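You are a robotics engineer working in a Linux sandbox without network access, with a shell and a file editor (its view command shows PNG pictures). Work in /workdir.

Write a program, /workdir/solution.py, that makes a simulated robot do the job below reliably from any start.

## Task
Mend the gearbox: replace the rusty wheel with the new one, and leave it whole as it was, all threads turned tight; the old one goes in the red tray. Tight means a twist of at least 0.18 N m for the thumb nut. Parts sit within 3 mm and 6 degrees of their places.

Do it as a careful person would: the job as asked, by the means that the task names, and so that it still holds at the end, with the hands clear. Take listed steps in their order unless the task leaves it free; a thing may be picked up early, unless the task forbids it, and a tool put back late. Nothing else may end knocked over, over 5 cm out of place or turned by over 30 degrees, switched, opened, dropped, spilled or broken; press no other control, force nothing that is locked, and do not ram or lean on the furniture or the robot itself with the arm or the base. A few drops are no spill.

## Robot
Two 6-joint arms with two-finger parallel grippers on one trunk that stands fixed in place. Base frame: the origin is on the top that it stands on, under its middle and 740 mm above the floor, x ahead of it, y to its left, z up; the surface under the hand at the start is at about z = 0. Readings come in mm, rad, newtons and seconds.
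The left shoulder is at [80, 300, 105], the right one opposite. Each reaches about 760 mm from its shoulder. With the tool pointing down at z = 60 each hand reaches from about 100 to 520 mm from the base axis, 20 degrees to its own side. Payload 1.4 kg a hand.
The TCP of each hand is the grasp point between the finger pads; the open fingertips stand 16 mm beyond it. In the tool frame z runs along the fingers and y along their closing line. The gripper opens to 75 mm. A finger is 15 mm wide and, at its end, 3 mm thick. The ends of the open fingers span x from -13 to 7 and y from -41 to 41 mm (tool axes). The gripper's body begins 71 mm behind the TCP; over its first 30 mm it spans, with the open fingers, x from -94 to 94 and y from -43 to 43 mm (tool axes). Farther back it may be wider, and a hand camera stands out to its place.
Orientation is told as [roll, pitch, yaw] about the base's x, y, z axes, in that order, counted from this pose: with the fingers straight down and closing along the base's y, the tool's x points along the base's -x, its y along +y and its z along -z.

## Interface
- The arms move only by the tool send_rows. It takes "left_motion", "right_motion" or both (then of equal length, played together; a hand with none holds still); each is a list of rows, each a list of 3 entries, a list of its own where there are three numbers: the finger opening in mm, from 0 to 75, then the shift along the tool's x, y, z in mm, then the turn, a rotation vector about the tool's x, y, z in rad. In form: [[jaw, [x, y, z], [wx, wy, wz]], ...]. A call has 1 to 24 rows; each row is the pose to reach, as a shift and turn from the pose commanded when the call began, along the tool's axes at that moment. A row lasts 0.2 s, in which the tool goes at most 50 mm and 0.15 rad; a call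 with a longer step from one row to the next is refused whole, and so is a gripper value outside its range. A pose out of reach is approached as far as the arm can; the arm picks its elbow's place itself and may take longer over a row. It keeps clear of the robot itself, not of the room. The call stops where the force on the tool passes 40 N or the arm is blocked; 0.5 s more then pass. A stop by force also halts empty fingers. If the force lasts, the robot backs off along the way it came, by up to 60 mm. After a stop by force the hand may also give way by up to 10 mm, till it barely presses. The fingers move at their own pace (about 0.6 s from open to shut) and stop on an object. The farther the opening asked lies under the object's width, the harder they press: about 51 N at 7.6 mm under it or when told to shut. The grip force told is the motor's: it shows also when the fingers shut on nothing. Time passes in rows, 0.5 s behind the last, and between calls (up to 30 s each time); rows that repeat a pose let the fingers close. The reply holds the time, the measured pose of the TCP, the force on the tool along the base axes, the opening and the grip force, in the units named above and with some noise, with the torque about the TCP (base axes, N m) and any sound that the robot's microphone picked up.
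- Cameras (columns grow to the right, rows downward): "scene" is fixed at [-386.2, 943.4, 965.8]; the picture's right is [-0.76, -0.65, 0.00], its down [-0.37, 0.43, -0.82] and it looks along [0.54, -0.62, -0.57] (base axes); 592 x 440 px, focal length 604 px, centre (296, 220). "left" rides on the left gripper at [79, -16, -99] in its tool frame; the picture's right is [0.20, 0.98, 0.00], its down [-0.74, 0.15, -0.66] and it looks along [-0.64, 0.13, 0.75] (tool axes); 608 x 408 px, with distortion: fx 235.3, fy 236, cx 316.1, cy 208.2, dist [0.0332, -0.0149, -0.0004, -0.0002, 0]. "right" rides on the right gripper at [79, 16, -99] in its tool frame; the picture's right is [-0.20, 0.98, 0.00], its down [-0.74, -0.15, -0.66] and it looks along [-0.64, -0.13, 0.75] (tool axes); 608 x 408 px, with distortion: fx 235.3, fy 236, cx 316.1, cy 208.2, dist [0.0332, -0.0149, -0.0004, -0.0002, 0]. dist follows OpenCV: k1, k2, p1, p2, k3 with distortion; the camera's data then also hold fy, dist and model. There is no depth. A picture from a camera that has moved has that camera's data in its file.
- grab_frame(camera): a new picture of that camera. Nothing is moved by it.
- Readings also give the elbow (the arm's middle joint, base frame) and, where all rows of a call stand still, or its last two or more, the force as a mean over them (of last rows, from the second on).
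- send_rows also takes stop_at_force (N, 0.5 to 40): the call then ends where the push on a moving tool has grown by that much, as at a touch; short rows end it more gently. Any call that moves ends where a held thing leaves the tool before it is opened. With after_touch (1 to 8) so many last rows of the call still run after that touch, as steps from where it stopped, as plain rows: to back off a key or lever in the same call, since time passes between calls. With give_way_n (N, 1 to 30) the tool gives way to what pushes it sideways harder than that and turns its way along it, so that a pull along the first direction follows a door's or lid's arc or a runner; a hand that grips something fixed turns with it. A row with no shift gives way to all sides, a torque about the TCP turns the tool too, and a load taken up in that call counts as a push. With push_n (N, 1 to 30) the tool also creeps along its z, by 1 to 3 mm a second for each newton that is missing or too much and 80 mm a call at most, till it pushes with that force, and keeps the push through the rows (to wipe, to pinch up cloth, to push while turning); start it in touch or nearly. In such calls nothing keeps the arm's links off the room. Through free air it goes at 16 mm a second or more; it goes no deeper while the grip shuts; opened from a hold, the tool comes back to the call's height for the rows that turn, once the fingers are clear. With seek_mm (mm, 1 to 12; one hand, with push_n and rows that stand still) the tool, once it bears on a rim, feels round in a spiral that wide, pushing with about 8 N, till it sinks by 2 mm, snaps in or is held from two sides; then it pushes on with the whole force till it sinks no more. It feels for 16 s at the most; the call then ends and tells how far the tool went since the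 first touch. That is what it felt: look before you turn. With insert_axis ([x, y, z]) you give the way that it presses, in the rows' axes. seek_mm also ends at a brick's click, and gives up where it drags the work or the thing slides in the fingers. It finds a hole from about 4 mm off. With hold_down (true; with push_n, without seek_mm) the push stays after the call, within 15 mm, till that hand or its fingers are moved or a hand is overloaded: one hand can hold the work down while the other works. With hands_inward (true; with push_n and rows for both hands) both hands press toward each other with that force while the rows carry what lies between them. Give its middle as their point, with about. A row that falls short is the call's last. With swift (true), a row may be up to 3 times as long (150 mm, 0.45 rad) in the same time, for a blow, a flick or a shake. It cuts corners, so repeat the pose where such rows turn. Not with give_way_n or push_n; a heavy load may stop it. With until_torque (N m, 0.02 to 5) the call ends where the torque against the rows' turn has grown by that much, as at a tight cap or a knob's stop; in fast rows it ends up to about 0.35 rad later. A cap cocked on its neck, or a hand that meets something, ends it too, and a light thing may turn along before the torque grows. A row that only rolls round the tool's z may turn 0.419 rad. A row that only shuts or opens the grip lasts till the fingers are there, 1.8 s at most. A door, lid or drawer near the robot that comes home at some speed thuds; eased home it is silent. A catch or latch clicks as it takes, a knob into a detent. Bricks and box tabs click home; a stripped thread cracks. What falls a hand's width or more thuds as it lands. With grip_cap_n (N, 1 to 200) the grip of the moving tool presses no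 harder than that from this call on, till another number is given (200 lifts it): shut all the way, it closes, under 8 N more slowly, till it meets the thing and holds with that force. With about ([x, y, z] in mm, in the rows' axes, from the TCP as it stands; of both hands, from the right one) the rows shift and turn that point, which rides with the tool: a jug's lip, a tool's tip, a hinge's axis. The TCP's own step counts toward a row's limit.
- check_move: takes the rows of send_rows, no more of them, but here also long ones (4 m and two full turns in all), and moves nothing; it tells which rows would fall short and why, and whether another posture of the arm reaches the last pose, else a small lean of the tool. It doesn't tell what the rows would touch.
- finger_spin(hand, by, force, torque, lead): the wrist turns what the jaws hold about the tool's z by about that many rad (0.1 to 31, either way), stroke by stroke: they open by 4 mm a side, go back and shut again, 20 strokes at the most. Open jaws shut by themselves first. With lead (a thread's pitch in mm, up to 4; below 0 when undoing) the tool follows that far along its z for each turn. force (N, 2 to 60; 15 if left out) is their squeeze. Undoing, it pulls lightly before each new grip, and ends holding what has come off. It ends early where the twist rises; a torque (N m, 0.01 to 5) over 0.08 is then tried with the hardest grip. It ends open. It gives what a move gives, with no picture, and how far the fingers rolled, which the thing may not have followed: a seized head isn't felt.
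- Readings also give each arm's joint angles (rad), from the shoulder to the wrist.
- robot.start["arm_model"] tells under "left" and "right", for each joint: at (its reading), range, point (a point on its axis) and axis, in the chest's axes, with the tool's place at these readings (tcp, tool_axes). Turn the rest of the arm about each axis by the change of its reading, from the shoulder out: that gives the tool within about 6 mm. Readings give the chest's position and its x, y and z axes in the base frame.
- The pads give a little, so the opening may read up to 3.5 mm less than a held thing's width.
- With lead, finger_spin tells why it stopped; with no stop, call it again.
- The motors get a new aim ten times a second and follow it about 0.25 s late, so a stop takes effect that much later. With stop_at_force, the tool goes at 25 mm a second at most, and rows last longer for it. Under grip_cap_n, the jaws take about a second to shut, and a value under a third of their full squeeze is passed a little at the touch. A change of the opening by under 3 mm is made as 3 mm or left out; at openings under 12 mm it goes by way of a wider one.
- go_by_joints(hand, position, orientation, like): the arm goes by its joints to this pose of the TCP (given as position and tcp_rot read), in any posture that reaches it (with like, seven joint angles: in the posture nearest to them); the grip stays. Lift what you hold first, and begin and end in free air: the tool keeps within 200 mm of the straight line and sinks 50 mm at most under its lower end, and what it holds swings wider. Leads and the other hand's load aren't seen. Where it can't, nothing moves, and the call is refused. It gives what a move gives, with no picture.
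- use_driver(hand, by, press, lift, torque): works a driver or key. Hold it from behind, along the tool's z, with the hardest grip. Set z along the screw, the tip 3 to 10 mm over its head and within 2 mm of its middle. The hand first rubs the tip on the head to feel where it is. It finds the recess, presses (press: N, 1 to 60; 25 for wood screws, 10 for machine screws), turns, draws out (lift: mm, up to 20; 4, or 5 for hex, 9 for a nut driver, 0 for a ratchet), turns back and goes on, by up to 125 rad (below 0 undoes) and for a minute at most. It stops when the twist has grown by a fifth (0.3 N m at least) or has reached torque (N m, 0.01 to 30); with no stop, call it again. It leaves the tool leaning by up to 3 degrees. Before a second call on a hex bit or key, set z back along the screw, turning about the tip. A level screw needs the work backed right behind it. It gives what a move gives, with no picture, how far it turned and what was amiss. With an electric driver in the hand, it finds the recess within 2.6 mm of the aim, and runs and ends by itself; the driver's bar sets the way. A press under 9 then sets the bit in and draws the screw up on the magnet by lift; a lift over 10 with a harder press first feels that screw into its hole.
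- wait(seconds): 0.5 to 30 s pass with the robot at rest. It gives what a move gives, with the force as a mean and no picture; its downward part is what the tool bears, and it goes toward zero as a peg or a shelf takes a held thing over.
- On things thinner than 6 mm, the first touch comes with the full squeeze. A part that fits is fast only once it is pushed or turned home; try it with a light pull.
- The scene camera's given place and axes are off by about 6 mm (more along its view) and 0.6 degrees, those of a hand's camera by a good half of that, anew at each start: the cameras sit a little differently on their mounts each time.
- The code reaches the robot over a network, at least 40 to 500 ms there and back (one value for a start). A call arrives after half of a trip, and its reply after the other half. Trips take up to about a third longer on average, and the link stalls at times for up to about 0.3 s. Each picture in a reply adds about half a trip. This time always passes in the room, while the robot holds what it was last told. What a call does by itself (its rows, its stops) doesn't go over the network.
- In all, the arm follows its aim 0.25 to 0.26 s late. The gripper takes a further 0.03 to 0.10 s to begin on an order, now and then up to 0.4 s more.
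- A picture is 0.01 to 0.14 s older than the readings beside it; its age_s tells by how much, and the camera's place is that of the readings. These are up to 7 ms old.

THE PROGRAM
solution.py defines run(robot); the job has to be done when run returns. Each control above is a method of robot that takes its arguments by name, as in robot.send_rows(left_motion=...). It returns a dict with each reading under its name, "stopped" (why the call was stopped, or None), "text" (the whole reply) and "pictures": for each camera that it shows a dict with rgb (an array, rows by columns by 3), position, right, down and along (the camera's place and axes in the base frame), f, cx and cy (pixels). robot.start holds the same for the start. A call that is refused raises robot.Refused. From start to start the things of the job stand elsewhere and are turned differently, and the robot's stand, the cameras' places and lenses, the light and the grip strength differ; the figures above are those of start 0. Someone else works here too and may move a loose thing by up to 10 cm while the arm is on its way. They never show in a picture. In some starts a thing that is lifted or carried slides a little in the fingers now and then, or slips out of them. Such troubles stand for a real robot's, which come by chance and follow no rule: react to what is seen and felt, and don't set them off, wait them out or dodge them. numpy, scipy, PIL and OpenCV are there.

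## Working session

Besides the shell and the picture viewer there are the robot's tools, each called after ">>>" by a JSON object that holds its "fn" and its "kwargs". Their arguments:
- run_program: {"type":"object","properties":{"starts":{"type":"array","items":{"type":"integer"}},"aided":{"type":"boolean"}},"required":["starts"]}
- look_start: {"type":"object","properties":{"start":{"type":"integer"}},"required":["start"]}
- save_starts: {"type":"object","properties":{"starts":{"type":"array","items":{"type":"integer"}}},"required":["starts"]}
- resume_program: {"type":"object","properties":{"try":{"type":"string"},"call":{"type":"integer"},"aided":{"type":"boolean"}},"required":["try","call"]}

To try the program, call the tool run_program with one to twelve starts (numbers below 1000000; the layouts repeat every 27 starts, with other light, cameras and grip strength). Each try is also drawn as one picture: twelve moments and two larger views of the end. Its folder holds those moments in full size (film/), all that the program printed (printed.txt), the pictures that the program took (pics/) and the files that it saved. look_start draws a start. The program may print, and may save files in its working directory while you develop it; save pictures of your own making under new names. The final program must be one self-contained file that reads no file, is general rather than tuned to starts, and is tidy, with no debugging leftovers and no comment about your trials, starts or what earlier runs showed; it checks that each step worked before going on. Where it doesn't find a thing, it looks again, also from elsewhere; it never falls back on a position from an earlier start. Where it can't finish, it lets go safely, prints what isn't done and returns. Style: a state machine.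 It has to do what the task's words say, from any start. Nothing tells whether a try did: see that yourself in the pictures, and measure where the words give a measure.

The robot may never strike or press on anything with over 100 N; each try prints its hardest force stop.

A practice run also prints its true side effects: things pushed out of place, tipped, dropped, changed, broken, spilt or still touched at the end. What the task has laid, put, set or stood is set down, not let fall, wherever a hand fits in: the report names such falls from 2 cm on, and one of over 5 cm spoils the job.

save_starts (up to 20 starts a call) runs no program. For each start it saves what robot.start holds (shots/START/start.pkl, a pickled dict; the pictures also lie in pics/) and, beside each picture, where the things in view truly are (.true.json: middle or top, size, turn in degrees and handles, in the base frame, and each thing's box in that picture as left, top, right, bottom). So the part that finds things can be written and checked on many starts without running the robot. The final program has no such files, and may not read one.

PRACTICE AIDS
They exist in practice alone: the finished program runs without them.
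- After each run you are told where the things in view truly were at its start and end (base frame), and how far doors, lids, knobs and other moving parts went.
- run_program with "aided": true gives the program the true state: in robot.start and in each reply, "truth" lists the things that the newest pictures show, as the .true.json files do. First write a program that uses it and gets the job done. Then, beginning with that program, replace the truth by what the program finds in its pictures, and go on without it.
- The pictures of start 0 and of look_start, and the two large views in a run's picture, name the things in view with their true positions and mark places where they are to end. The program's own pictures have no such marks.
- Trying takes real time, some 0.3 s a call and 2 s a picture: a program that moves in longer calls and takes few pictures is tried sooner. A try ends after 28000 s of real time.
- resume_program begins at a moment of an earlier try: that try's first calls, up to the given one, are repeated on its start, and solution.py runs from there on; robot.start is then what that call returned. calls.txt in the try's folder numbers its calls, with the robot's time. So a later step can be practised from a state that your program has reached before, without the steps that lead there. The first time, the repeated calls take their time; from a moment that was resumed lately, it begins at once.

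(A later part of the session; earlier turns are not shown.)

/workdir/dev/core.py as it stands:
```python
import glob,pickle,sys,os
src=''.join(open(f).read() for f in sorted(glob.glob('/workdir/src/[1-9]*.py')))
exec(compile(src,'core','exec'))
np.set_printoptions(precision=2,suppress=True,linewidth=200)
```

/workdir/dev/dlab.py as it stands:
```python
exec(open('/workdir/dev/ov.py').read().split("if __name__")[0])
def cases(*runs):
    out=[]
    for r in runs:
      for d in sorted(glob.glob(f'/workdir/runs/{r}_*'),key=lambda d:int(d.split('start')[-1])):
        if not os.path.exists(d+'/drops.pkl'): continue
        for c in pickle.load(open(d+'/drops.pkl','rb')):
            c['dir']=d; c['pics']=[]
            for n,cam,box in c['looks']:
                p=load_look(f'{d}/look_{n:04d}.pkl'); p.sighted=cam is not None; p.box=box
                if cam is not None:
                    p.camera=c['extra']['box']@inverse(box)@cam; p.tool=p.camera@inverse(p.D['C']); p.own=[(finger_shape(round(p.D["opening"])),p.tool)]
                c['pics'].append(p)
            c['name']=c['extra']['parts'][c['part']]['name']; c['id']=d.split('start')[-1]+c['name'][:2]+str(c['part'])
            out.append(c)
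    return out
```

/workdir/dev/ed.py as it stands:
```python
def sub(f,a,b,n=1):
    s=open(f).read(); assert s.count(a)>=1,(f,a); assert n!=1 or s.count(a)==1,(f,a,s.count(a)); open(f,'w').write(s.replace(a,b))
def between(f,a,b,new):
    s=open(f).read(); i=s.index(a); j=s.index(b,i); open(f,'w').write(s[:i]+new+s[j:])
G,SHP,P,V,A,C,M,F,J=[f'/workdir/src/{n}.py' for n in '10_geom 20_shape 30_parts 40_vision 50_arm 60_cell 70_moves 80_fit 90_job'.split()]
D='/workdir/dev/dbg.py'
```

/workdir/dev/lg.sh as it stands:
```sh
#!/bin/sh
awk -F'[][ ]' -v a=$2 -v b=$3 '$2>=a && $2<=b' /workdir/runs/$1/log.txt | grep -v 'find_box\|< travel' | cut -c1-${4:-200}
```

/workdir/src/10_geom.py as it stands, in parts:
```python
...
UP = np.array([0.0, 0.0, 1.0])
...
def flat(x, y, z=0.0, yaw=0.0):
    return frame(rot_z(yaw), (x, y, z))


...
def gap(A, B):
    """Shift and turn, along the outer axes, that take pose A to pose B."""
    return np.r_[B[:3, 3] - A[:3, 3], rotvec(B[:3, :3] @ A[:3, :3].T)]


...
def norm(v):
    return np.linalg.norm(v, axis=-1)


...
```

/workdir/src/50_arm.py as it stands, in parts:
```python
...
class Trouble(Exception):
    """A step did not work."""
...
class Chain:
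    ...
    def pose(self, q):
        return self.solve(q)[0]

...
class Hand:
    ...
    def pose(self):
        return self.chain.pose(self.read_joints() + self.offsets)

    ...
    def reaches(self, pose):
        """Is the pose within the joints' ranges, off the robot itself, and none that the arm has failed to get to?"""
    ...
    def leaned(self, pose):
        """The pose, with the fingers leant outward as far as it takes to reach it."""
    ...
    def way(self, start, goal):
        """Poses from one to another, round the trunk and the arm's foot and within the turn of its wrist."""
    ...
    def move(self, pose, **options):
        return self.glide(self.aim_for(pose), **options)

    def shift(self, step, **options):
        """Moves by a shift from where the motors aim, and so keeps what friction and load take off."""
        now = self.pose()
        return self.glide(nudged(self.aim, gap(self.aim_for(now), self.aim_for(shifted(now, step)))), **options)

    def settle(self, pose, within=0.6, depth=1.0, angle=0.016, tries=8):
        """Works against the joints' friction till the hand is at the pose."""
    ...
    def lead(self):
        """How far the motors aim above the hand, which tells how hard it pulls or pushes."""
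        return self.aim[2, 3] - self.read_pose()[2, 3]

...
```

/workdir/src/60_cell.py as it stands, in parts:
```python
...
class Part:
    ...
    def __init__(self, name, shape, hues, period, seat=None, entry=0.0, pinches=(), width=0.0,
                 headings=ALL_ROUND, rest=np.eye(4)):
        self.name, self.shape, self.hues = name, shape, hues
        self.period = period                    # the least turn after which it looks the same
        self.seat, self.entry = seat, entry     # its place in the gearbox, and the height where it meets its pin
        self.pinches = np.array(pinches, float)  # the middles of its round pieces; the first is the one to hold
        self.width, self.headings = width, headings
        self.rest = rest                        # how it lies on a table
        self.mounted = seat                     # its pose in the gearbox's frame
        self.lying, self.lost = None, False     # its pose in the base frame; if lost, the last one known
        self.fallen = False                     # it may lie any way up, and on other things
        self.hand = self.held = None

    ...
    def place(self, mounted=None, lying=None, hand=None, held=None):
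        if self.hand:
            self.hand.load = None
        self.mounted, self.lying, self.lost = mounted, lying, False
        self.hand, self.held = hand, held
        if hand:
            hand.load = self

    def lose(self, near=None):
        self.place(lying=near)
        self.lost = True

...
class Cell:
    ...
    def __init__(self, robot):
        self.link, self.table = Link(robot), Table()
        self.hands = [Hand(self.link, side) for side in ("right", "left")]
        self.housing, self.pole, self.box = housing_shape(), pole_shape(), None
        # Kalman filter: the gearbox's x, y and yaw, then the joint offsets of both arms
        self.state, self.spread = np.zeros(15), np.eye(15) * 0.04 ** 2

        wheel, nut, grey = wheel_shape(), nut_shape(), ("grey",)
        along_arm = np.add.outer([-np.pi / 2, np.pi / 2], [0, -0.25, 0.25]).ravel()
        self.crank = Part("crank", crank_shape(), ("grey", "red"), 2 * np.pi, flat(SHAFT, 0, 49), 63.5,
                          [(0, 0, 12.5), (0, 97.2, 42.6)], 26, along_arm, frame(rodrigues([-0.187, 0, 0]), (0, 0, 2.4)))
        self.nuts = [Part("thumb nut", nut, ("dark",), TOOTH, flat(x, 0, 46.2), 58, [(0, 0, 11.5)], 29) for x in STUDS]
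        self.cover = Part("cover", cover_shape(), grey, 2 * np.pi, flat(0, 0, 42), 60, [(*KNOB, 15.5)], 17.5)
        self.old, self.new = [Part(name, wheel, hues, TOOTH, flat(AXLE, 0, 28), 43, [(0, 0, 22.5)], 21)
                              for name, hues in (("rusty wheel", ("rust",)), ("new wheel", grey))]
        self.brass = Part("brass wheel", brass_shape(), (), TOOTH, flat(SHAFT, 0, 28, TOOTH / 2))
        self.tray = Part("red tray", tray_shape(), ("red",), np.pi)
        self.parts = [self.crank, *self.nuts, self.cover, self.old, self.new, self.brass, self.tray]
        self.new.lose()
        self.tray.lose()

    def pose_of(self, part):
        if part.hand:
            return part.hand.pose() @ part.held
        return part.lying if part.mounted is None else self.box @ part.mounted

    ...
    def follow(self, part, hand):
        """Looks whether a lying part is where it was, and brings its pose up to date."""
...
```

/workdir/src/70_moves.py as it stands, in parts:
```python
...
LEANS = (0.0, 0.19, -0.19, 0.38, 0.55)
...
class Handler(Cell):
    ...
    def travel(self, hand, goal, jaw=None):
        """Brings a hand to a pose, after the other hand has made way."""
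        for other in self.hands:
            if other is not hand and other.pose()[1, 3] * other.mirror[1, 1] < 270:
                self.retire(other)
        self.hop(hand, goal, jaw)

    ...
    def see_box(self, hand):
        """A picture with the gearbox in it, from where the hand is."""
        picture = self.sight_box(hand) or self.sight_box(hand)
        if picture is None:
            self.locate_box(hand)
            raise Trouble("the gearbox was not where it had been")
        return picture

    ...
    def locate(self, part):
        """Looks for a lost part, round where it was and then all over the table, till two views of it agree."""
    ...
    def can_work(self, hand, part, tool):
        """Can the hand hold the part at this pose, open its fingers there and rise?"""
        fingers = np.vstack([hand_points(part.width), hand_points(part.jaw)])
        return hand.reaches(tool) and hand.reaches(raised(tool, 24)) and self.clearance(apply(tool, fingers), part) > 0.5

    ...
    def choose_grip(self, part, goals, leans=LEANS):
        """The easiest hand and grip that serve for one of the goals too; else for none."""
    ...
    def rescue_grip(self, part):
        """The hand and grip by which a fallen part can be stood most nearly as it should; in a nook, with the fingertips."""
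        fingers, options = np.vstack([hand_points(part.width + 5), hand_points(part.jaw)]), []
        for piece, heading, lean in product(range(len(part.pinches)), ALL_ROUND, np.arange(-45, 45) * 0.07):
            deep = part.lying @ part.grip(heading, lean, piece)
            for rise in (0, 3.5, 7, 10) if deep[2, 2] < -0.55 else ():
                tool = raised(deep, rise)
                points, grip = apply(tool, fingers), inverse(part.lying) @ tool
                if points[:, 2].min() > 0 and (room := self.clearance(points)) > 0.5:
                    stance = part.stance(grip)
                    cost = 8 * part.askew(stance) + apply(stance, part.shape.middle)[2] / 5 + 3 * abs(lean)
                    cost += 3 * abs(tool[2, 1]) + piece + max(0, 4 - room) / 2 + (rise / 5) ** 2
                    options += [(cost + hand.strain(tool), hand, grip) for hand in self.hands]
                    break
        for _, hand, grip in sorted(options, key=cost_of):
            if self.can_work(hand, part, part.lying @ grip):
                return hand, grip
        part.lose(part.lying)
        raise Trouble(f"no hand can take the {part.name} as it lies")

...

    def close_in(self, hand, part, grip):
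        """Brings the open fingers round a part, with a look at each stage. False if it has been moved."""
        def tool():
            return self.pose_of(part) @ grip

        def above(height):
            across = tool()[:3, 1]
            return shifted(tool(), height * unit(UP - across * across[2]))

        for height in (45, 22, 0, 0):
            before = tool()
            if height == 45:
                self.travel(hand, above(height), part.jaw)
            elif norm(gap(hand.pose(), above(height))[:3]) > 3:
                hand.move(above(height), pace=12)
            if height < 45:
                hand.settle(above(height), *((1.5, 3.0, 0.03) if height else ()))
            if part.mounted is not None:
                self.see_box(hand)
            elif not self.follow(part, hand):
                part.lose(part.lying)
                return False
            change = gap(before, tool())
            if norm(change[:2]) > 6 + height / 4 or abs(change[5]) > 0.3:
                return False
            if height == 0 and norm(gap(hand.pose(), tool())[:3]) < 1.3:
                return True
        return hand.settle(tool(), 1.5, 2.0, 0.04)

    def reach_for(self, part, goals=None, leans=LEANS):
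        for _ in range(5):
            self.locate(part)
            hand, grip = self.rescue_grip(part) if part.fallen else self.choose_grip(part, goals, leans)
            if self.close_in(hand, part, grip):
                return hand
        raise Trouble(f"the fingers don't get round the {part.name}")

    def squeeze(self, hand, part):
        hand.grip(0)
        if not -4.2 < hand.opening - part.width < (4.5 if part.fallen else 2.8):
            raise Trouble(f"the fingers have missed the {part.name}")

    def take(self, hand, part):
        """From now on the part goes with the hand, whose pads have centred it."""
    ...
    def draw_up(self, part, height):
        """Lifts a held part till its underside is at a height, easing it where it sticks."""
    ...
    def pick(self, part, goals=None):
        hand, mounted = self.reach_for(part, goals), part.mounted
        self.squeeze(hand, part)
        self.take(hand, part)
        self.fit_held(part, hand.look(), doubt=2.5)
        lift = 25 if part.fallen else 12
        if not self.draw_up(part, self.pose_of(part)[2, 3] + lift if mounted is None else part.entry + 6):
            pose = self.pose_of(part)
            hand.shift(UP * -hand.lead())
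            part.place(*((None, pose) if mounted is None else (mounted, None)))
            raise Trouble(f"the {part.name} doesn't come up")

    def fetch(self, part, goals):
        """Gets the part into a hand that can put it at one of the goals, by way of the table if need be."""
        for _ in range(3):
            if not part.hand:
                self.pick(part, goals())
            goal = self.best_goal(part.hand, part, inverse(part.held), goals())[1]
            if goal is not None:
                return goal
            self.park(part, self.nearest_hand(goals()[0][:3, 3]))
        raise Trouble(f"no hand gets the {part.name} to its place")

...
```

```bash
cd /workdir && sh dev/lg.sh 025_start13 46 125 | grep -v follow; echo; sh dev/lg.sh 025_start3 163 240 | grep -v follow
```

```text
[46 82s] PRINT Trouble with 'take off the crank': the crank has slipped out.
[47 83s] > retrieve crank
[55 99s]  < best = (<268.6,-269.2,22.6 y-144.4 t88.1>, 0.57) 
[55 99s]  < is_settled crank = False <268.6,-269.2,22.6 y-144.4 t88.1> askew 1.52
[55 99s]  > pick crank
[55 99s]   < rescue_grip crank = (right, <6.4,95.5,47.1 y165.0 t56.1v>) 
[65 124s]   < close_in right crank <6.4,95.5,47.1 y165.0 t56.1v> = True r p=[ 349.5 -330.3   19.8] hd=0.49 tilt=0.68 lead=[-2.1 -1.8 -0.9] F=[4.7, 1.0, 1.8] Mz=-0.03 jaw=35.5
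[66 126s]   < squeeze right crank = None r p=[ 348.7 -331.    19.7] hd=0.49 tilt=0.68 lead=[-1.2 -1.1 -0.7] F=[2.6, 0.6, 1.3] Mz=-0.05 jaw=28.9
[67 126s]   < fit_held crank . = 0.44 grip at [38.2  93.22  2.97] axis [-0.89  0.02] yaw -165.0
[70 130s]   !! send_rows: right hand out of reach, approached as far as the arm can: row 1 (row 1: joint 4 at its end (1 is at the shoulder); short by 5.0 mm and 0.0 rad)
[70 130s]   < draw_up crank 54.82 = False r p=[ 353.5 -330.8   41.4] hd=0.49 tilt=0.65 lead=[0. 0. 0.] F=[0.5, 1.6, -1.1] Mz=-0.02 jaw=28.9 under=49.0
[71 132s] PRINT Trouble with 'take off the crank': the crank doesn't come up.
[72 133s] > retrieve crank
[72 133s]  < is_settled crank = False <266.2,-271.9,49.0 y-154.6 t80.4v> askew 1.72
[72 133s]  > pick crank
[72 133s]   < rescue_grip crank = (right, <7.2,95.3,45.6 y165.0 t68.2v>) 
[85 148s]   < close_in right crank <7.2,95.3,45.6 y165.0 t68.2v> = True r p=[ 353.7 -330.8   25.1] hd=0.50 tilt=0.45 lead=[1.1 0.6 2.8] F=[0.7, 0.3, -0.9] Mz=-0.03 jaw=34.7
[86 149s]   < squeeze right crank = None r p=[ 354.7 -330.7   25.6] hd=0.50 tilt=0.45 lead=[0.  0.4 2.2] F=[0.4, 0.0, 0.4] Mz=-0.01 jaw=28.9
[87 149s]   < fit_held crank . = 0.46 grip at [38.85 93.51 -4.26] axis [-0.92 -0.  ] yaw -164.1
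[89 153s]   < draw_up crank 70.70 = True r p=[ 355.3 -330.3   52.7] hd=0.50 tilt=0.44 lead=[-0.7 -0.   4.5] F=[-0.3, 0.7, -2.0] Mz=-0.01 jaw=28.9 under=72.7
[89 153s]  > park crank
[89 153s]   < parking_spot crank right <7.3,95.0,47.0 y164.1 t66.7v> right = (inf, None) 
[91 157s]   < fit_held crank . = 0.35 grip at [38.43 93.15 -3.83] axis [-0.92 -0.01] yaw -164.4
[91 157s]   < parking_spot crank right <7.4,94.5,47.0 y164.4 t66.6v> right = (inf, None) 
[93 160s]   < fit_held crank . = 0.46 grip at [38.57 93.34 -3.83] axis [-0.92 -0.01] yaw -164.1
[93 160s]   < parking_spot crank right <7.7,94.7,46.9 y164.1 t66.6v> right = (inf, None) 
[95 163s]   < fit_held crank . = 0.48 grip at [38.53 93.42 -3.75] axis [-0.92 -0.01] yaw -164.1
[95 163s]   < parking_spot crank right <7.8,94.8,46.9 y164.1 t66.6v> right = (inf, None) 
[97 166s]   < fit_held crank . = 0.46 grip at [38.49 93.08 -3.74] axis [-0.92 -0.01] yaw -164.1
[97 166s]   < parking_spot crank right <7.7,94.4,46.9 y164.1 t66.5v> right = (inf, None) 
[99 171s]   < fit_held crank . = 0.41 grip at [38.41 92.96 -3.38] axis [-0.92 -0.01] yaw -164.2
[99 171s]   < parking_spot crank right <7.9,94.2,46.9 y164.2 t66.5v> right = (6.79, <165.0,60.0,8.9 y-61.3 t19.0>) 
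[102 178s]   < fit_held crank . = 0.51 grip at [38.4  92.77 -3.32] axis [-0.92 -0.  ] yaw -164.1
[108 186s]   < set_down crank <165.0,60.0,8.9 y-61.3 t19.0> = True 
[116 206s]  < best = (<166.0,71.2,0.4 y-71.1 t10.1>, 0.41) 
[123 244s]  < best = (<165.6,69.5,1.5 y-71.1 t9.8>, 0.47) 
[123 244s]  < is_settled crank = True <165.6,69.5,1.5 y-71.1 t9.8> askew 0.02
[123 244s] > crank_off
[123 244s]  < parking_spot cover right <-21.3,-25.9,23.5 y120.0 t0.0v> right = (1.79, <210.0,-405.0,0.0 y135.0 t0.0>) 
[123 244s]  < parking_spot cover left <-21.7,-27.4,23.4 y75.0 t10.9v> left = (1.47, <300.0,255.0,0.0 y-105.0 t0.0>) 
[123 244s]  < berth cover = (., .) 
[123 244s] > nuts_off
[123 244s]  > unscrew thumb nut
[123 244s]   < choose_grip thumb nut None (0.00) = (right, <0.0,0.0,19.5 y120.0 t0.0v>) 

[163 419s] PRINT Trouble with 'take off the thumb nuts': the thumb nut has slipped out.
[164 420s] > retrieve thumb nut
[171 432s]  < best = (<165.6,78.2,53.7 y-79.2 t47.4>, 0.68) 
[171 432s]  < is_settled thumb nut = False <165.6,78.2,53.7 y-79.2 t47.4> askew 0.83
[171 432s]  > pick thumb nut
[171 432s]   < rescue_grip thumb nut = (left, <5.0,1.3,17.6 y15.0 t40.1v>) 
[184 451s]   < close_in left thumb nut <5.0,1.3,17.6 y15.0 t40.1v> = True l p=[160.1  86.8  71.7] hd=-1.09 tilt=0.13 lead=[ 0.5 -1.4  2.5] F=[-0.3, 0.5, -1.5] Mz=-0.05 jaw=38.0
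[185 453s]   < squeeze left thumb nut = None l p=[160.2  86.4  72.4] hd=-1.09 tilt=0.13 lead=[ 0.3 -1.2  1.8] F=[-0.2, -0.1, 0.3] Mz=0.0 jaw=28.6
[186 453s]   < fit_held thumb nut . = 0.59 grip at [1.38 0.04 7.82] axis [ 0.64 -0.  ] yaw -14.6
[188 456s]   < draw_up thumb nut 81.60 = True l p=[160.4  86.2  99.5] hd=-1.09 tilt=0.13 lead=[ 0.2 -0.9  3.2] F=[-0.2, 0.2, -0.9] Mz=-0.01 jaw=28.6 under=83.7
[188 456s]  > park thumb nut
[188 456s]   < parking_spot thumb nut left <5.9,1.5,16.6 y14.6 t39.6v> left = (2.77, <345.0,150.0,0.9 y-105.0 t6.9>) 
[190 460s]   < fit_held thumb nut . = 0.71 grip at [1.29 0.   7.73] axis [ 0.64 -0.01] yaw -14.3
[196 468s]   < set_down thumb nut <345.0,150.0,0.9 y-105.0 t6.9> = True 
[204 488s]  < best = (<345.4,147.2,1.4 y-1.5 t2.0>, 0.63) 
[204 488s]  < is_settled thumb nut = True <345.4,147.2,1.4 y-1.5 t2.0> askew 0.04
[204 488s] > nuts_off
[204 488s]  > unscrew thumb nut
[204 488s]   < choose_grip thumb nut None (0.00) = (right, <0.0,0.0,19.5 y120.0 t0.0v>) 
[212 509s]   < close_in right thumb nut <0.0,0.0,19.5 y120.0 t0.0v> = True r p=[153.5 -74.   65.5] hd=0.43 tilt=0.00 lead=[ 0.2  0.8 -1.8] F=[0.3, -0.5, 0.1] Mz=-0.01 jaw=42.5
[214 513s]   < twirl [153.19 -74.32  65.7 ] 0.43 -0.92 = True r p=[153.6 -73.9  66.1] hd=-0.91 tilt=0.00 lead=[-0.4 -0.5 -0.4] F=[0.2, 2.1, -1.0] Mz=0.05 jaw=42.5
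[215 515s]   < squeeze right thumb nut = None r p=[153.4 -74.2  66.2] hd=-0.92 tilt=0.00 lead=[-0.2 -0.  -0.3] F=[0.2, 0.3, -0.1] Mz=-0.01 jaw=28.1
[215 515s]   < regrip right thumb nut 0.43 -0.92 = None r p=[153.4 -74.2  66.2] hd=-0.92 tilt=0.00 lead=[-0.2 -0.  -0.3] F=[0.2, 0.3, -0.1] Mz=-0.01 jaw=28.1
[217 523s]   < twirl [153.19 -74.32  65.7 ] -0.92 3.38 0.86 = True r p=[153.5 -72.6  67.7] hd=-2.91 tilt=0.01 lead=[-0.1 -1.9 -1.2] F=[-1.2, 2.2, 0.4] Mz=-0.1 jaw=28.1
[220 532s]   < twirl [153.19 -74.32  66.56] 3.38 -0.92 = True r p=[154.5 -73.9  66.7] hd=-0.91 tilt=0.00 lead=[-1.2 -0.5 -0. ] F=[-1.6, -1.7, 0.0] Mz=0.03 jaw=41.0
[221 533s]   < squeeze right thumb nut = None r p=[153.1 -74.4  66.5] hd=-0.92 tilt=0.00 lead=[0.2 0.  0.3] F=[-0.1, 0.9, 1.7] Mz=0.02 jaw=28.4
[221 533s]   < regrip right thumb nut 3.38 -0.92 = None r p=[153.1 -74.4  66.5] hd=-0.92 tilt=0.00 lead=[0.2 0.  0.3] F=[-0.1, 0.9, 1.7] Mz=0.02 jaw=28.4
[223 541s]   < twirl [153.19 -74.32  66.56] -0.92 3.38 0.86 = True r p=[153.7 -72.9  68.3] hd=-2.92 tilt=0.00 lead=[-0.3 -1.5 -0.8] F=[-2.1, 0.4, 0.4] Mz=-0.15 jaw=28.2
[226 550s]   < twirl [153.19 -74.32  67.41] 3.38 -0.92 = True r p=[153.4 -73.8  67.9] hd=-0.92 tilt=0.00 lead=[-0.  -0.5 -0.4] F=[3.3, 2.6, 0.9] Mz=0.06 jaw=41.2
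[227 551s]   < squeeze right thumb nut = None r p=[153.  -74.4  67.9] hd=-0.92 tilt=0.00 lead=[ 0.2  0.1 -0.4] F=[1.0, 1.0, -0.8] Mz=0.03 jaw=28.6
[227 551s]   < regrip right thumb nut 3.38 -0.92 = None r p=[153.  -74.4  67.9] hd=-0.92 tilt=0.00 lead=[ 0.2  0.1 -0.4] F=[1.0, 1.0, -0.8] Mz=0.03 jaw=28.6
[229 559s]   < twirl [153.19 -74.32  67.41] -0.92 3.38 0.86 = True r p=[153.3 -72.8  69.1] hd=-2.92 tilt=0.01 lead=[ 0.1 -1.6 -0.9] F=[-1.9, 2.7, 3.6] Mz=-0.16 jaw=28.6
[232 568s]   < twirl [153.19 -74.32  68.27] 3.38 -0.92 = True r p=[153.9 -73.6  68.5] hd=-0.91 tilt=0.00 lead=[-0.6 -0.9 -0.3] F=[2.9, 1.3, 0.9] Mz=0.08 jaw=41.5
[233 570s]   < squeeze right thumb nut = None r p=[153.1 -74.6  68.3] hd=-0.92 tilt=0.00 lead=[-0.   0.2  0.1] F=[0.3, 0.1, 0.1] Mz=0.03 jaw=28.7
[233 570s]   < regrip right thumb nut 3.38 -0.92 = None r p=[153.1 -74.6  68.3] hd=-0.92 tilt=0.00 lead=[-0.   0.2  0.1] F=[0.3, 0.1, 0.1] Mz=0.03 jaw=28.7
[235 578s]   < twirl [153.19 -74.32  68.27] -0.92 3.38 0.86 = True r p=[152.4 -72.4  70.2] hd=-2.92 tilt=0.01 lead=[ 1.1 -1.8 -1. ] F=[-0.5, 0.5, 0.4] Mz=-0.2 jaw=28.7
[238 587s]   < twirl [153.19 -74.32  69.12] 3.38 -0.92 = True r p=[153.6 -73.6  69.1] hd=-0.92 tilt=0.00 lead=[-0.3 -0.8  0. ] F=[0.4, -0.6, -0.5] Mz=0.05 jaw=40.7
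[239 588s]   < squeeze right thumb nut = None r p=[153.3 -74.4  69.2] hd=-0.92 tilt=0.00 lead=[-0.1  0.1  0.1] F=[0.5, 0.7, 1.6] Mz=0.04 jaw=28.7
[239 588s]   < regrip right thumb nut 3.38 -0.92 = None r p=[153.3 -74.4  69.2] hd=-0.92 tilt=0.00 lead=[-0.1  0.1  0.1] F=[0.5, 0.7, 1.6] Mz=0.04 jaw=28.7
```

```bash
cd /workdir && python3 - <<'E'
exec(open('dev/ed.py').read())
between(M,"    def close_in(self, hand, part, grip):","    def squeeze(",'''    def close_in(self, hand, part, grip):
        """Brings the open fingers round a part, with a look at each stage. False if it has moved or is in the way."""
        def tool(back=0):
            return self.pose_of(part) @ grip @ flat(0, 0, -back)

        for back in (45, 22, 0, 0):
            before = tool()
            if back == 45:
                self.travel(hand, tool(back), part.jaw)
            elif norm(gap(hand.pose(), tool(back))[:3]) > 3:
                hand.move(tool(back), pace=12)
            if back < 45:
                hand.settle(tool(back), *((1.5, 3.0, 0.03) if back else ()))
            if part.mounted is not None:
                self.see_box(hand)
            elif not self.follow(part, hand):
                part.lose(part.lying)
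                return False
            change, miss = gap(before, tool()), norm(gap(hand.pose(), tool())[:3])
            if norm(change[:2]) > 6 + back / 4 or abs(change[5]) > 0.3 or (back == 0 and miss > 9):
                return False
            if back == 0 and miss < 1.3:
                return True
        return hand.settle(tool(), 1.5, 2.0, 0.04)

    def reach_for(self, part, goals=None, leans=LEANS):
        for _ in range(5):
            self.locate(part)
            hand, grip = self.rescue_grip(part) if part.fallen else self.choose_grip(part, goals, leans)
            if self.close_in(hand, part, grip):
                return hand
            if part.fallen:
                hand.shunned.append(part.lying @ grip)
                part.lose(part.lying)
                hand.move(hand.leaned(hand.pose() @ flat(0, 0, -25)), pace=12)
        raise Trouble(f"the fingers don't get round the {part.name}")

''')
sub(M,'''        if not -4.2 < hand.opening - part.width < (4.5 if part.fallen else 2.8):
''','''        if not -4.2 < hand.opening - part.width < (4.5 if part.fallen else 2.8):
            if part.mounted is None:
                part.lose(part.lying)
''')
between(M,"        lift = 25 if part.fallen else 12\n","    def fetch(",'''        if mounted is None:
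            self.draw_up(part, self.pose_of(part)[2, 3] + (25 if part.fallen else 12))
        elif not self.draw_up(part, part.entry + 6):
            hand.shift(UP * -hand.lead())
            part.place(mounted=mounted)
            raise Trouble(f"the {part.name} doesn't come up")

''')
sub(M,"max(0, 4 - room) / 2 + (rise / 5) ** 2","1.5 * max(0, 4.5 - room) + (rise / 5) ** 2")
sub(M,'''            if self.can_work(hand, part, part.lying @ grip):
                return hand, grip
''','''            tool, start = part.lying @ grip, part.lying @ grip @ flat(0, 0, -45)
            if self.can_work(hand, part, tool) and hand.reaches(start):
                return hand, grip
''')
sub(C,"[(0, 0, 22.5)], 21)","[(0, 0, 22.5), (0, 0, 27)], 21)")
sub(C,"the middles of its round pieces; the first is the one to hold","points on the axes of its round pieces; the first is the one to hold")
E
OMP_NUM_THREADS=1 python3 dev/resc.py | cut -c1-170
```

```text
0ne5 askew 0.44 z 22 box [-76.  53.  33.] | l tilt 0.06 -> askew 0.00 cost 3.2 3.4s
0th1 askew 0.02 z 28 box [-43.  -6.  38.] | l tilt 0.02 -> askew 0.00 cost 2.1 3.0s
0th2 askew 1.56 z 25 box [60. 49. 26.] | r tilt 0.65 -> askew 0.15 cost 4.3 1.9s
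0cr0 askew 0.90 z 42 box [ 2. 55. 43.] | r tilt 0.08 -> askew 0.00 cost inf 5.4s
0co3 askew 0.02 z 12 box [ 43. -69.  14.] | r tilt 0.02 -> askew 0.00 cost 1.0 2.1s
1ru4 askew 2.11 z 26 box [ 34. 131.  20.] no hand can take the rusty wheel as it lies 2.9s
1ne5 askew 2.18 z 28 box [-103.  145.   21.] | l tilt 0.50 -> askew 0.75 cost 8.6 | l tilt 0.05 -> askew 0.00 cost 3.4 5.7s
1th1 askew 1.58 z 43 box [-72.  21.  42.] | l tilt 0.42 -> askew 0.42 cost 3.9 1.9s
1th2 askew 3.05 z 27 box [47. 58. 16.] | r tilt 0.39 -> askew 1.86 cost 4.6 | r tilt 0.46 -> askew 0.63 cost 3.4 | r tilt 0.00 -> askew 0.00 cost 2.9 5.2s
1cr0 askew 2.30 z 54 box [-54.  18.  39.] | l tilt 0.84 -> askew 0.60 cost inf 6.6s
3ru4 askew 0.51 z 23 box [-84.  48.  33.] | l tilt 0.02 -> askew 0.00 cost 2.1 3.4s
3ne5 askew 0.26 z 9 box [-202.  151.   20.] | l tilt 0.26 -> askew 0.00 cost 0.5 2.3s
3th1 askew 1.61 z 13 box [-510.  277.   14.] | l tilt 0.77 -> askew 0.09 cost inf 0.6s
3th2 askew 3.05 z 16 box [  23. -100.    6.] no hand can take the thumb nut as it lies 1.2s
3cr0 askew 2.94 z 53 box [-45.  84.  30.] | l tilt 0.96 -> askew 0.72 cost inf 7.8s
3co3 askew 0.01 z 12 box [-36. -67.  14.] | l tilt 0.48 -> askew 0.00 cost 3.0 2.9s
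9ru4 askew 0.32 z 36 box [-45. -14.  47.] | l tilt 0.32 -> askew 0.00 cost 1.7 5.0s
13ru4 askew 0.12 z 31 box [23. 44. 42.] | r tilt 0.12 -> askew 0.00 cost 2.0 3.5s
13ne5 askew 0.15 z 46 box [-13.  -0.  57.] | r tilt 0.15 -> askew 0.00 cost 2.0 2.8s
13th1 askew 0.73 z 34 box [-13. -22.  41.] | r tilt 0.60 -> askew 0.00 cost 1.6 3.4s
13th2 askew 1.55 z 26 box [82. 47. 25.] | r tilt 0.87 -> askew 0.00 cost inf 1.8s
13cr0 askew 0.25 z 30 box [-21. 115.  31.] | r tilt 0.09 -> askew 0.00 cost 1.7 4.2s
13co3 askew 0.26 z 11 box [-89. -95.  11.] | l tilt 0.26 -> askew 0.00 cost 0.5 1.3s
19ru4 askew 2.17 z 26 box [  10. -125.   20.] | l tilt 0.56 -> askew 0.66 cost 4.6 | l tilt 0.66 -> askew 0.00 cost 1.9 5.3s
19ne5 askew 0.38 z 37 box [-40.  15.  48.] | l tilt 0.38 -> askew 0.00 cost 1.5 3.1s
19th1 askew 0.05 z 1 box [-46. 197.  11.] settled False
19th2 askew 3.08 z 19 box [ 101. -146.    8.] | r tilt 0.78 -> askew 1.62 cost inf 2.9s
19cr0 askew 0.98 z 52 box [ 9. 55. 48.] | l tilt 0.49 -> askew 0.00 cost 4.4 3.8s
19co3 askew 0.33 z 13 box [-10. -81.  12.] | l tilt 0.16 -> askew 0.00 cost 2.6 2.2s
```

```bash
cd /workdir && cat dev/plays.py; grep -n 'tighten' runs/023_*/log.txt | cut -c1-200
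```

```text
exec(open('/workdir/dev/core.py').read())
def plays(d):
    f=open(f'/workdir/runs/{d}/plays.pkl','rb'); out=[]
    while True:
        try: out.append(pickle.load(f))
        except EOFError: return out
def ps(T): return f'{T[:3,3].round(1)} hd {heading_of(T):.2f} z-axis {T[:3,2].round(2)}'
if __name__=='__main__' and len(sys.argv)>2:
    a,b=map(int,sys.argv[2].split('-'))
    for p in plays(sys.argv[1]):
        if a<=p['n']<=b: print(p['n'],p['side'][0],p['rows'],'read',ps(p['read']),'lead',(p['aim']-p['read'])[:3,3].round(1),'true',p['pose'][:3,3].round(1),'F',p['F'],p['jaw'],'/'.join(w for w in p['where'] if w not in 'w play glide'),*([p['q'].round(2)] if len(sys.argv)>3 else []))
runs/023_start67/log.txt:347:[460 843s]   < tighten right thumb nut 0.46 = (-0.26, True) r p=[284.9 -92.8  62.7] hd=-0.21 tilt=0.01 lead=[-1.6  0.4  3.2] F=[7.9, 4.4, -0.4] Mz=0.32 jaw=28.9
runs/023_start67/log.txt:418:[553 1047s]   < tighten right thumb nut 1.40 = (1.10, True) r p=[ 241.2 -233.3   64.9] hd=1.19 tilt=0.01 lead=[ 0.  -1.5  0.7] F=[-1.4, 0.3, -0.5] Mz=0.51 jaw=28.1
runs/023_start73/log.txt:332:[454 888s]   < tighten left thumb nut -0.89 = (-1.13, True) l p=[224.2  17.1  67. ] hd=-1.05 tilt=0.02 lead=[-0.2  2.2 -1.3] F=[-1.1, 0.4, 0.1] Mz=0.5 jaw=27.9
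runs/023_start73/log.txt:403:[566 1119s]   < tighten right thumb nut -0.00 = (-0.18, True) r p=[ 230.5 -129.4   63.4] hd=-0.11 tilt=0.00 lead=[-0.3  0.1  2.3] F=[2.3, 3.7, -0.4] Mz=0.48 jaw=28.2
runs/023_start75/log.txt:306:[411 695s]   < tighten left thumb nut -0.41 = (-0.71, False) l p=[238.4 109.3  73.3] hd=-0.68 tilt=0.01 lead=[ 0.4 -0.3 -0.1] F=[-3.5, 0.4, -1.9] Mz=0.12 jaw=28.3
runs/023_start75/log.txt:348:[468 862s]   < tighten left thumb nut -0.59 = (-0.77, True) l p=[238.9 107.6  65.7] hd=-0.70 tilt=0.01 lead=[-0.   1.3  0.1] F=[0.0, 1.4, -0.1] Mz=0.48 jaw=27.9
runs/023_start75/log.txt:422:[598 1110s]   < tighten right thumb nut 0.91 = (0.85, True) r p=[222.8 -39.8  64.6] hd=0.91 tilt=0.01 lead=[1.7 1.1 1.5] F=[1.2, 1.8, 0.3] Mz=0.48 jaw=28.7
runs/023_start83/log.txt:341:[422 927s]   < tighten left thumb nut -1.49 = (-1.79, False) l p=[193.6  74.   74.4] hd=-1.76 tilt=0.01 lead=[ 1.   0.8 -1.4] F=[-1.1, -1.2, 1.6] Mz=0.07 jaw=28.6
runs/023_start83/log.txt:384:[480 1117s]   < tighten left thumb nut -0.74 = (-0.98, True) l p=[194.5  71.4  66.3] hd=-0.90 tilt=0.01 lead=[ 0.1  3.2 -0.8] F=[3.1, -2.1, 1.6] Mz=0.52 jaw=27.7
runs/023_start83/log.txt:452:[571 1361s]   < tighten right thumb nut 1.11 = (0.99, True) r p=[149.  -66.9  65.9] hd=1.06 tilt=0.00 lead=[-0.2  0.7  0.1] F=[1.0, 2.0, 0.3] Mz=0.47 jaw=28.6
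runs/023_start84/log.txt:346:[445 879s]   < tighten left thumb nut -0.83 = (-1.01, True) l p=[165.2  70.9  66.2] hd=-0.94 tilt=0.01 lead=[ 0.6  1.7 -0.3] F=[0.1, -2.8, 2.1] Mz=0.49 jaw=28.5
runs/023_start84/log.txt:413:[549 1095s]   < tighten right thumb nut 0.32 = (0.20, True) r p=[149.4 -76.9  65.1] hd=0.26 tilt=0.01 lead=[1.8 2.4 1.5] F=[2.4, 2.2, 0.7] Mz=0.48 jaw=28.2
runs/023_start87/log.txt:344:[452 989s]   < tighten left thumb nut -0.85 = (-1.09, True) l p=[273.6  57.2  66.9] hd=-1.01 tilt=0.01 lead=[-0.2  1.8 -1.3] F=[4.2, -2.7, 2.2] Mz=0.48 jaw=28.0
runs/023_start87/log.txt:423:[568 1257s]   < tighten right thumb nut 2.92 = (2.68, True) r p=[240.9 -84.   64.9] hd=2.79 tilt=0.01 lead=[-2.1 -0.8  0.9] F=[1.2, -1.5, -1.0] Mz=0.55 jaw=28.4
runs/023_start88/log.txt:373:[500 924s]   < tighten right thumb nut 0.47 = (-0.19, True) r p=[204.4  20.7  62.8] hd=-0.12 tilt=0.02 lead=[-3.7 -0.3  3. ] F=[2.7, 2.7, -0.5] Mz=0.5 jaw=28.1
runs/023_start88/log.txt:444:[596 1134s]   < tighten right thumb nut 0.39 = (0.09, True) r p=[285.9 -99.5  65.4] hd=0.17 tilt=0.00 lead=[-0.3 -0.7  0.3] F=[1.6, 1.7, -0.4] Mz=0.47 jaw=28.1
runs/023_start89/log.txt:345:[464 917s]   < tighten left thumb nut -0.78 = (-1.02, True) l p=[249.2  60.6  65.2] hd=-0.94 tilt=0.00 lead=[0.1 1.3 0.4] F=[-2.2, 5.2, 0.1] Mz=0.52 jaw=28.1
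runs/023_start89/log.txt:411:[546 1134s]   < tighten right thumb nut 0.89 = (0.77, True) r p=[207.4 -78.9  64.5] hd=0.86 tilt=0.01 lead=[-1.5 -0.8  1.3] F=[0.0, -1.9, 0.0] Mz=0.67 jaw=28.6
runs/023_start91/log.txt:317:[448 761s]   < tighten left thumb nut -2.24 = (-2.54, False) l p=[225.6  55.   72.7] hd=-2.52 tilt=0.00 lead=[-1.6 -0.6  0.4] F=[0.4, -5.6, 1.6] Mz=0.11 jaw=28.2
runs/023_start91/log.txt:359:[505 926s]   < tighten left thumb nut -1.17 = (-1.41, True) l p=[224.1  55.4  66.4] hd=-1.32 tilt=0.01 lead=[-0.1 -1.3 -0.5] F=[1.3, -1.9, 0.5] Mz=0.58 jaw=28.2
runs/023_start91/log.txt:432:[618 1154s]   < tighten right thumb nut 0.79 = (0.67, True) r p=[268.5 -86.6  65.5] hd=0.75 tilt=0.01 lead=[ 0.8 -0.2  0.5] F=[-2.3, -4.1, -0.2] Mz=0.55 jaw=28.5
```

```bash
cd /workdir && sed -n 300,348p runs/023_start67/log.txt | grep twirl | cut -c1-190; echo; sed -n 345,374p runs/023_start88/log.txt | grep twirl | cut -c1-190; cat runs/023_start67/printed.txt; ls runs/023_start67
```

```text
[401 687s]   < twirl [283.3  -92.18  69.88] 2.85 -1.35 -0.84 = True r p=[284.2 -93.5  69.4] hd=-1.34 tilt=0.00 lead=[-1.   1.3 -0.5] F=[2.0, 2.6, 1.7] Mz=0.05 jaw=28.9
[404 696s]   < twirl [283.3  -92.18  72.54] -1.34 2.85 = True r p=[281.4 -92.1  70.7] hd=2.85 tilt=0.01 lead=[ 2.  -0.1  1.9] F=[3.3, 2.7, 1.5] Mz=-0.03 jaw=40.8
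[407 705s]   < twirl [283.3  -92.18  69.04] 2.85 -1.35 -0.84 = True r p=[284.6 -94.4  68.2] hd=-1.34 tilt=0.01 lead=[-1.2  2.2  0.1] F=[1.4, 1.4, 0.3] Mz=0.06 jaw=28.9
[410 714s]   < twirl [283.3  -92.18  71.7 ] -1.34 2.85 = True r p=[282.3 -92.6  71.1] hd=2.84 tilt=0.01 lead=[1.2 0.4 0.8] F=[1.9, 3.1, 1.2] Mz=-0.09 jaw=40.8
[413 723s]   < twirl [283.3  -92.18  70.7 ] 2.85 -1.35 -0.84 = True r p=[284.4 -93.7  68.1] hd=-1.34 tilt=0.01 lead=[-1.2  1.4  1.9] F=[2.2, 2.3, 3.4] Mz=0.06 jaw=28.9
[416 732s]   < twirl [283.3  -92.18  70.87] -1.34 2.85 = True r p=[282.8 -91.9  70.4] hd=2.85 tilt=0.00 lead=[ 0.6 -0.3  0.6] F=[1.5, 3.0, 0.8] Mz=-0.05 jaw=40.8
[419 742s]   < twirl [283.3  -92.18  69.87] 2.85 -1.35 -0.84 = True r p=[283.4 -92.1  67.8] hd=-1.34 tilt=0.00 lead=[-0.1 -0.1  1.1] F=[2.8, 2.9, 2.1] Mz=0.09 jaw=28.6
[422 751s]   < twirl [283.3  -92.18  70.03] -1.34 2.85 = True r p=[282.4 -92.1  69. ] hd=2.85 tilt=0.00 lead=[1.  0.  1.2] F=[-1.9, -2.2, -1.3] Mz=-0.01 jaw=40.8
[425 760s]   < twirl [283.3  -92.18  69.03] 2.85 -1.35 -0.84 = True r p=[283.5 -92.7  66.1] hd=-1.33 tilt=0.00 lead=[-0.3  0.6  2.2] F=[0.3, 0.4, 3.8] Mz=0.09 jaw=28.9
[428 769s]   < twirl [283.3  -92.18  69.2 ] -1.33 2.85 = True r p=[282.8 -91.5  67.9] hd=2.85 tilt=0.01 lead=[ 0.6 -0.7  1.4] F=[-1.5, -1.5, -2.1] Mz=-0.04 jaw=40.8
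[431 778s]   < twirl [283.3  -92.18  68.2 ] 2.85 -1.35 -0.84 = True r p=[283.5 -92.8  65.8] hd=-1.34 tilt=0.00 lead=[-0.3  0.6  1.7] F=[1.3, 1.8, 0.8] Mz=0.08 jaw=28.9
[434 787s]   < twirl [283.3  -92.18  68.36] -1.34 2.85 = True r p=[282.2 -92.1  66.9] hd=2.84 tilt=0.01 lead=[ 1.2 -0.1  1.5] F=[1.5, 3.5, 1.7] Mz=-0.06 jaw=40.8
[437 796s]   < twirl [283.3  -92.18  67.36] 2.85 -1.35 -0.84 = True r p=[284.  -93.7  63.9] hd=-1.34 tilt=0.01 lead=[-0.9  1.3  2.5] F=[-2.7, -2.1, -2.9] Mz=0.09 jaw=28.9
[440 805s]   < twirl [283.3  -92.18  67.53] -1.34 2.85 = True r p=[283.4 -91.7  66.3] hd=2.85 tilt=0.01 lead=[ 0.  -0.4  1.3] F=[2.3, 1.8, 1.2] Mz=-0.04 jaw=40.8
[443 814s]   < twirl [283.3  -92.18  66.53] 2.85 -1.35 -0.84 = True r p=[283.  -92.2  62.6] hd=-1.33 tilt=0.01 lead=[0.3 0.  3.2] F=[-0.9, -2.1, -0.8] Mz=0.1 jaw=28.9
[446 822s]   < twirl [283.3  -92.18  66.69] -1.33 2.85 = True r p=[282.4 -92.   64.6] hd=2.85 tilt=0.01 lead=[ 1.  -0.   2.2] F=[1.2, 3.0, 1.0] Mz=-0.04 jaw=40.8
[448 831s]   < twirl [283.3  -92.18  65.69] 2.85 -1.35 -0.84 = False r p=[284.8 -91.1  62.6] hd=0.46 tilt=0.01 lead=[0. 0. 0.] F=[-0.6, 0.1, 0.1] Mz=-0.04 jaw=28.9
[449 832s]   < twirl [283.3  -92.18  65.86] 0.46 0.40 = True r p=[284.6 -91.9  63. ] hd=0.44 tilt=0.01 lead=[-1.2 -0.4  2.9] F=[-1.7, -0.3, 0.0] Mz=0.21 jaw=28.9
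[450 833s]   < twirl [283.3  -92.18  65.86] 0.40 0.34 = True r p=[284.8 -92.   63. ] hd=0.39 tilt=0.01 lead=[-1.4 -0.2  2.9] F=[0.4, 0.7, -0.6] Mz=0.26 jaw=28.9
[451 834s]   < twirl [283.3  -92.18  65.86] 0.34 0.28 = True r p=[284.8 -91.8  62.8] hd=0.33 tilt=0.01 lead=[-1.5 -0.4  3. ] F=[3.1, 0.9, -0.2] Mz=0.25 jaw=28.9
[452 835s]   < twirl [283.3  -92.18  65.86] 0.28 0.22 = True r p=[285.  -91.6  62.7] hd=0.27 tilt=0.01 lead=[-1.8 -0.7  3.4] F=[3.0, 3.5, -0.2] Mz=0.28 jaw=28.9
[453 836s]   < twirl [283.3  -92.18  65.86] 0.22 0.16 = True r p=[285.1 -91.8  62.8] hd=0.21 tilt=0.01 lead=[-1.7 -0.7  3.3] F=[5.8, 4.1, 0.0] Mz=0.36 jaw=28.9
[454 837s]   < twirl [283.3  -92.18  65.86] 0.16 0.10 = True r p=[285.2 -91.9  62.7] hd=0.15 tilt=0.01 lead=[-1.8 -0.5  3.4] F=[3.3, 4.1, -0.2] Mz=0.26 jaw=28.9
[455 838s]   < twirl [283.3  -92.18  65.86] 0.10 0.04 = True r p=[284.8 -92.2  63.2] hd=0.09 tilt=0.01 lead=[-1.4 -0.1  2.8] F=[3.8, 2.5, 0.8] Mz=0.27 jaw=28.9
[456 839s]   < twirl [283.3  -92.18  65.86] 0.04 -0.02 = True r p=[284.9 -92.3  62.8] hd=0.02 tilt=0.01 lead=[-1.6 -0.1  3.2] F=[2.3, 1.3, -0.7] Mz=0.19 jaw=28.9
[457 840s]   < twirl [283.3  -92.18  65.86] -0.02 -0.08 = True r p=[285.4 -92.4  62.9] hd=-0.04 tilt=0.01 lead=[-2.  -0.   3.1] F=[4.9, 5.4, 1.1] Mz=0.27 jaw=28.9
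[458 841s]   < twirl [283.3  -92.18  65.86] -0.08 -0.14 = True r p=[284.7 -92.7  62.6] hd=-0.09 tilt=0.01 lead=[-1.4  0.3  3.4] F=[-0.9, -0.4, -2.0] Mz=0.19 jaw=28.9
[459 842s]   < twirl [283.3  -92.18  65.86] -0.14 -0.20 = True r p=[285.2 -92.6  62.6] hd=-0.15 tilt=0.01 lead=[-1.9  0.2  3.2] F=[2.7, 4.0, 0.9] Mz=0.28 jaw=28.9
[460 843s]   < twirl [283.3  -92.18  65.86] -0.20 -0.26 = True r p=[284.9 -92.8  62.7] hd=-0.21 tilt=0.01 lead=[-1.6  0.4  3.2] F=[7.9, 4.4, -0.4] Mz=0.32 jaw=28.9

[469 850s]   < twirl [200.75  20.65  69.18] -0.93 3.26 = True r p=[198.9  20.2  66.4] hd=-3.03 tilt=0.00 lead=[1.9 0.4 2.8] F=[-1.0, -2.5, -1.1] Mz=-0.06 jaw=41.0
[472 860s]   < twirl [200.75  20.65  68.18] 3.26 -0.94 -0.84 = True r p=[202.   19.8  64.9] hd=-0.93 tilt=0.01 lead=[-1.3  0.8  2.7] F=[1.2, 1.7, 0.8] Mz=0.06 jaw=28.1
[475 869s]   < twirl [200.75  20.65  68.34] -0.93 3.26 = True r p=[198.6  20.   65.8] hd=-3.03 tilt=0.00 lead=[2.1 0.6 2.5] F=[1.1, 2.6, 1.3] Mz=-0.03 jaw=41.0
[478 878s]   < twirl [200.75  20.65  67.34] 3.26 -0.94 -0.84 = True r p=[202.5  19.5  63.7] hd=-0.94 tilt=0.01 lead=[-1.9  1.1  2.8] F=[-0.5, 0.2, 0.9] Mz=0.06 jaw=28.1
[481 887s]   < twirl [200.75  20.65  67.5 ] -0.94 3.26 = True r p=[199.1  20.1  65.2] hd=-3.03 tilt=0.00 lead=[1.6 0.5 2.5] F=[1.0, 5.9, 0.5] Mz=-0.05 jaw=41.0
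[484 896s]   < twirl [200.75  20.65  66.5 ] 3.26 -0.94 -0.84 = True r p=[203.3  19.2  63.1] hd=-0.94 tilt=0.01 lead=[-2.6  1.4  2.6] F=[-1.8, -1.2, 0.1] Mz=0.07 jaw=28.1
[487 905s]   < twirl [200.75  20.65  66.67] -0.94 3.26 = True r p=[198.7  20.6  64. ] hd=-3.03 tilt=0.00 lead=[ 2.1 -0.2  2.6] F=[0.8, 2.2, 1.3] Mz=-0.03 jaw=41.0
[489 912s]   < twirl [200.75  20.65  65.67] 3.26 -0.94 -0.84 = False r p=[204.3  23.   62.6] hd=0.47 tilt=0.03 lead=[0. 0. 0.] F=[-0.7, -1.3, 0.1] Mz=-0.1 jaw=28.1
[490 914s]   < twirl [200.75  20.65  65.83] 0.47 0.41 = True r p=[204.1  21.9  62.9] hd=0.47 tilt=0.03 lead=[-3.3 -1.4  2.8] F=[-0.7, -1.3, 0.6] Mz=0.22 jaw=28.1
[491 914s]   < twirl [200.75  20.65  65.83] 0.41 0.35 = True r p=[204.2  22.1  63.1] hd=0.42 tilt=0.02 lead=[-3.6 -1.5  2.7] F=[3.8, 5.1, 0.1] Mz=0.37 jaw=28.1
[492 916s]   < twirl [200.75  20.65  65.83] 0.35 0.29 = True r p=[204.5  22.5  63. ] hd=0.36 tilt=0.02 lead=[-3.6 -1.9  2.8] F=[3.0, 4.2, 0.7] Mz=0.43 jaw=28.1
[493 916s]   < twirl [200.75  20.65  65.83] 0.29 0.23 = True r p=[204.3  21.6  62.9] hd=0.31 tilt=0.02 lead=[-3.6 -1.1  2.9] F=[0.2, 0.2, 0.3] Mz=0.43 jaw=28.1
[494 917s]   < twirl [200.75  20.65  65.83] 0.23 0.17 = True r p=[204.5  21.8  63. ] hd=0.25 tilt=0.02 lead=[-3.8 -1.1  2.9] F=[2.3, 2.9, 0.2] Mz=0.42 jaw=28.1
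[495 918s]   < twirl [200.75  20.65  65.83] 0.17 0.11 = True r p=[204.3  21.8  63. ] hd=0.18 tilt=0.02 lead=[-3.7 -1.2  2.9] F=[2.6, 3.4, -0.5] Mz=0.29 jaw=28.1
[496 919s]   < twirl [200.75  20.65  65.83] 0.11 0.05 = True r p=[204.5  21.5  63. ] hd=0.11 tilt=0.02 lead=[-3.9 -0.7  2.9] F=[3.2, 6.0, 0.4] Mz=0.3 jaw=28.1
[497 920s]   < twirl [200.75  20.65  65.83] 0.05 -0.01 = True r p=[204.6  21.5  62.8] hd=0.05 tilt=0.02 lead=[-3.9 -0.8  3.1] F=[3.0, 2.9, 1.0] Mz=0.23 jaw=28.1
[498 921s]   < twirl [200.75  20.65  65.83] -0.01 -0.07 = True r p=[204.2  20.8  62.7] hd=-0.02 tilt=0.02 lead=[-3.4 -0.3  3.3] F=[-1.3, -4.7, -0.3] Mz=0.34 jaw=28.1
[499 923s]   < twirl [200.75  20.65  65.83] -0.07 -0.13 = True r p=[204.1  20.9  62.6] hd=-0.07 tilt=0.02 lead=[-3.5 -0.3  3.4] F=[-0.8, -2.8, 0.2] Mz=0.39 jaw=28.1
[500 924s]   < twirl [200.75  20.65  65.83] -0.13 -0.19 = True r p=[204.4  20.7  62.8] hd=-0.12 tilt=0.02 lead=[-3.7 -0.3  3. ] F=[2.7, 2.7, -0.5] Mz=0.5 jaw=28.1
[631] The gearbox is mended.
[631] END 1136.9
calls.txt
film
film.png
log.txt
look_0001.pkl
look_0004.pkl
look_0006.pkl
look_0008.pkl
look_0010.pkl
look_0012.pkl
look_0013.pkl
look_0016.pkl
look_0018.pkl
look_0020.pkl
look_0022.pkl
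look_0024.pkl
look_0026.pkl
look_0028.pkl
look_0030.pkl
look_0032.pkl
look_0035.pkl
look_0037.pkl
look_0042.pkl
look_0044.pkl
look_0049.pkl
look_0057.pkl
look_0059.pkl
look_0062.pkl
look_0065.pkl
look_0070.pkl
look_0135.pkl
look_0142.pkl
look_0145.pkl
look_0147.pkl
look_0157.pkl
look_0215.pkl
look_0223.pkl
look_0225.pkl
look_0227.pkl
look_0230.pkl
look_0235.pkl
look_0237.pkl
look_0241.pkl
look_0248.pkl
look_0250.pkl
look_0252.pkl
look_0255.pkl
look_0257.pkl
look_0261.pkl
look_0263.pkl
look_0271.pkl
look_0274.pkl
look_0277.pkl
look_0281.pkl
look_0283.pkl
look_0286.pkl
look_0288.pkl
look_0296.pkl
look_0305.pkl
look_0308.pkl
look_0317.pkl
look_0318.pkl
look_0320.pkl
look_0322.pkl
look_0325.pkl
look_0327.pkl
look_0331.pkl
look_0341.pkl
look_0348.pkl
look_0359.pkl
look_0361.pkl
look_0363.pkl
look_0370.pkl
look_0372.pkl
look_0375.pkl
look_0383.pkl
look_0390.pkl
look_0463.pkl
look_0466.pkl
look_0469.pkl
look_0472.pkl
look_0474.pkl
look_0478.pkl
look_0486.pkl
look_0489.pkl
look_0491.pkl
look_0556.pkl
look_0559.pkl
look_0564.pkl
look_0567.pkl
look_0569.pkl
look_0571.pkl
look_0576.pkl
look_0582.pkl
look_0591.pkl
look_0600.pkl
look_0616.pkl
look_0618.pkl
look_0620.pkl
look_0622.pkl
look_0624.pkl
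look_0625.pkl
look_0627.pkl
look_0628.pkl
look_0629.pkl
look_0630.pkl
pics
plays.pkl
printed.txt
solution.py
state_0000.pkl
state_0032.pkl
state_0057.pkl
state_0223.pkl
state_0248.pkl
state_0271.pkl
state_0318.pkl
state_0359.pkl
state_0556.pkl
state_0616.pkl
```

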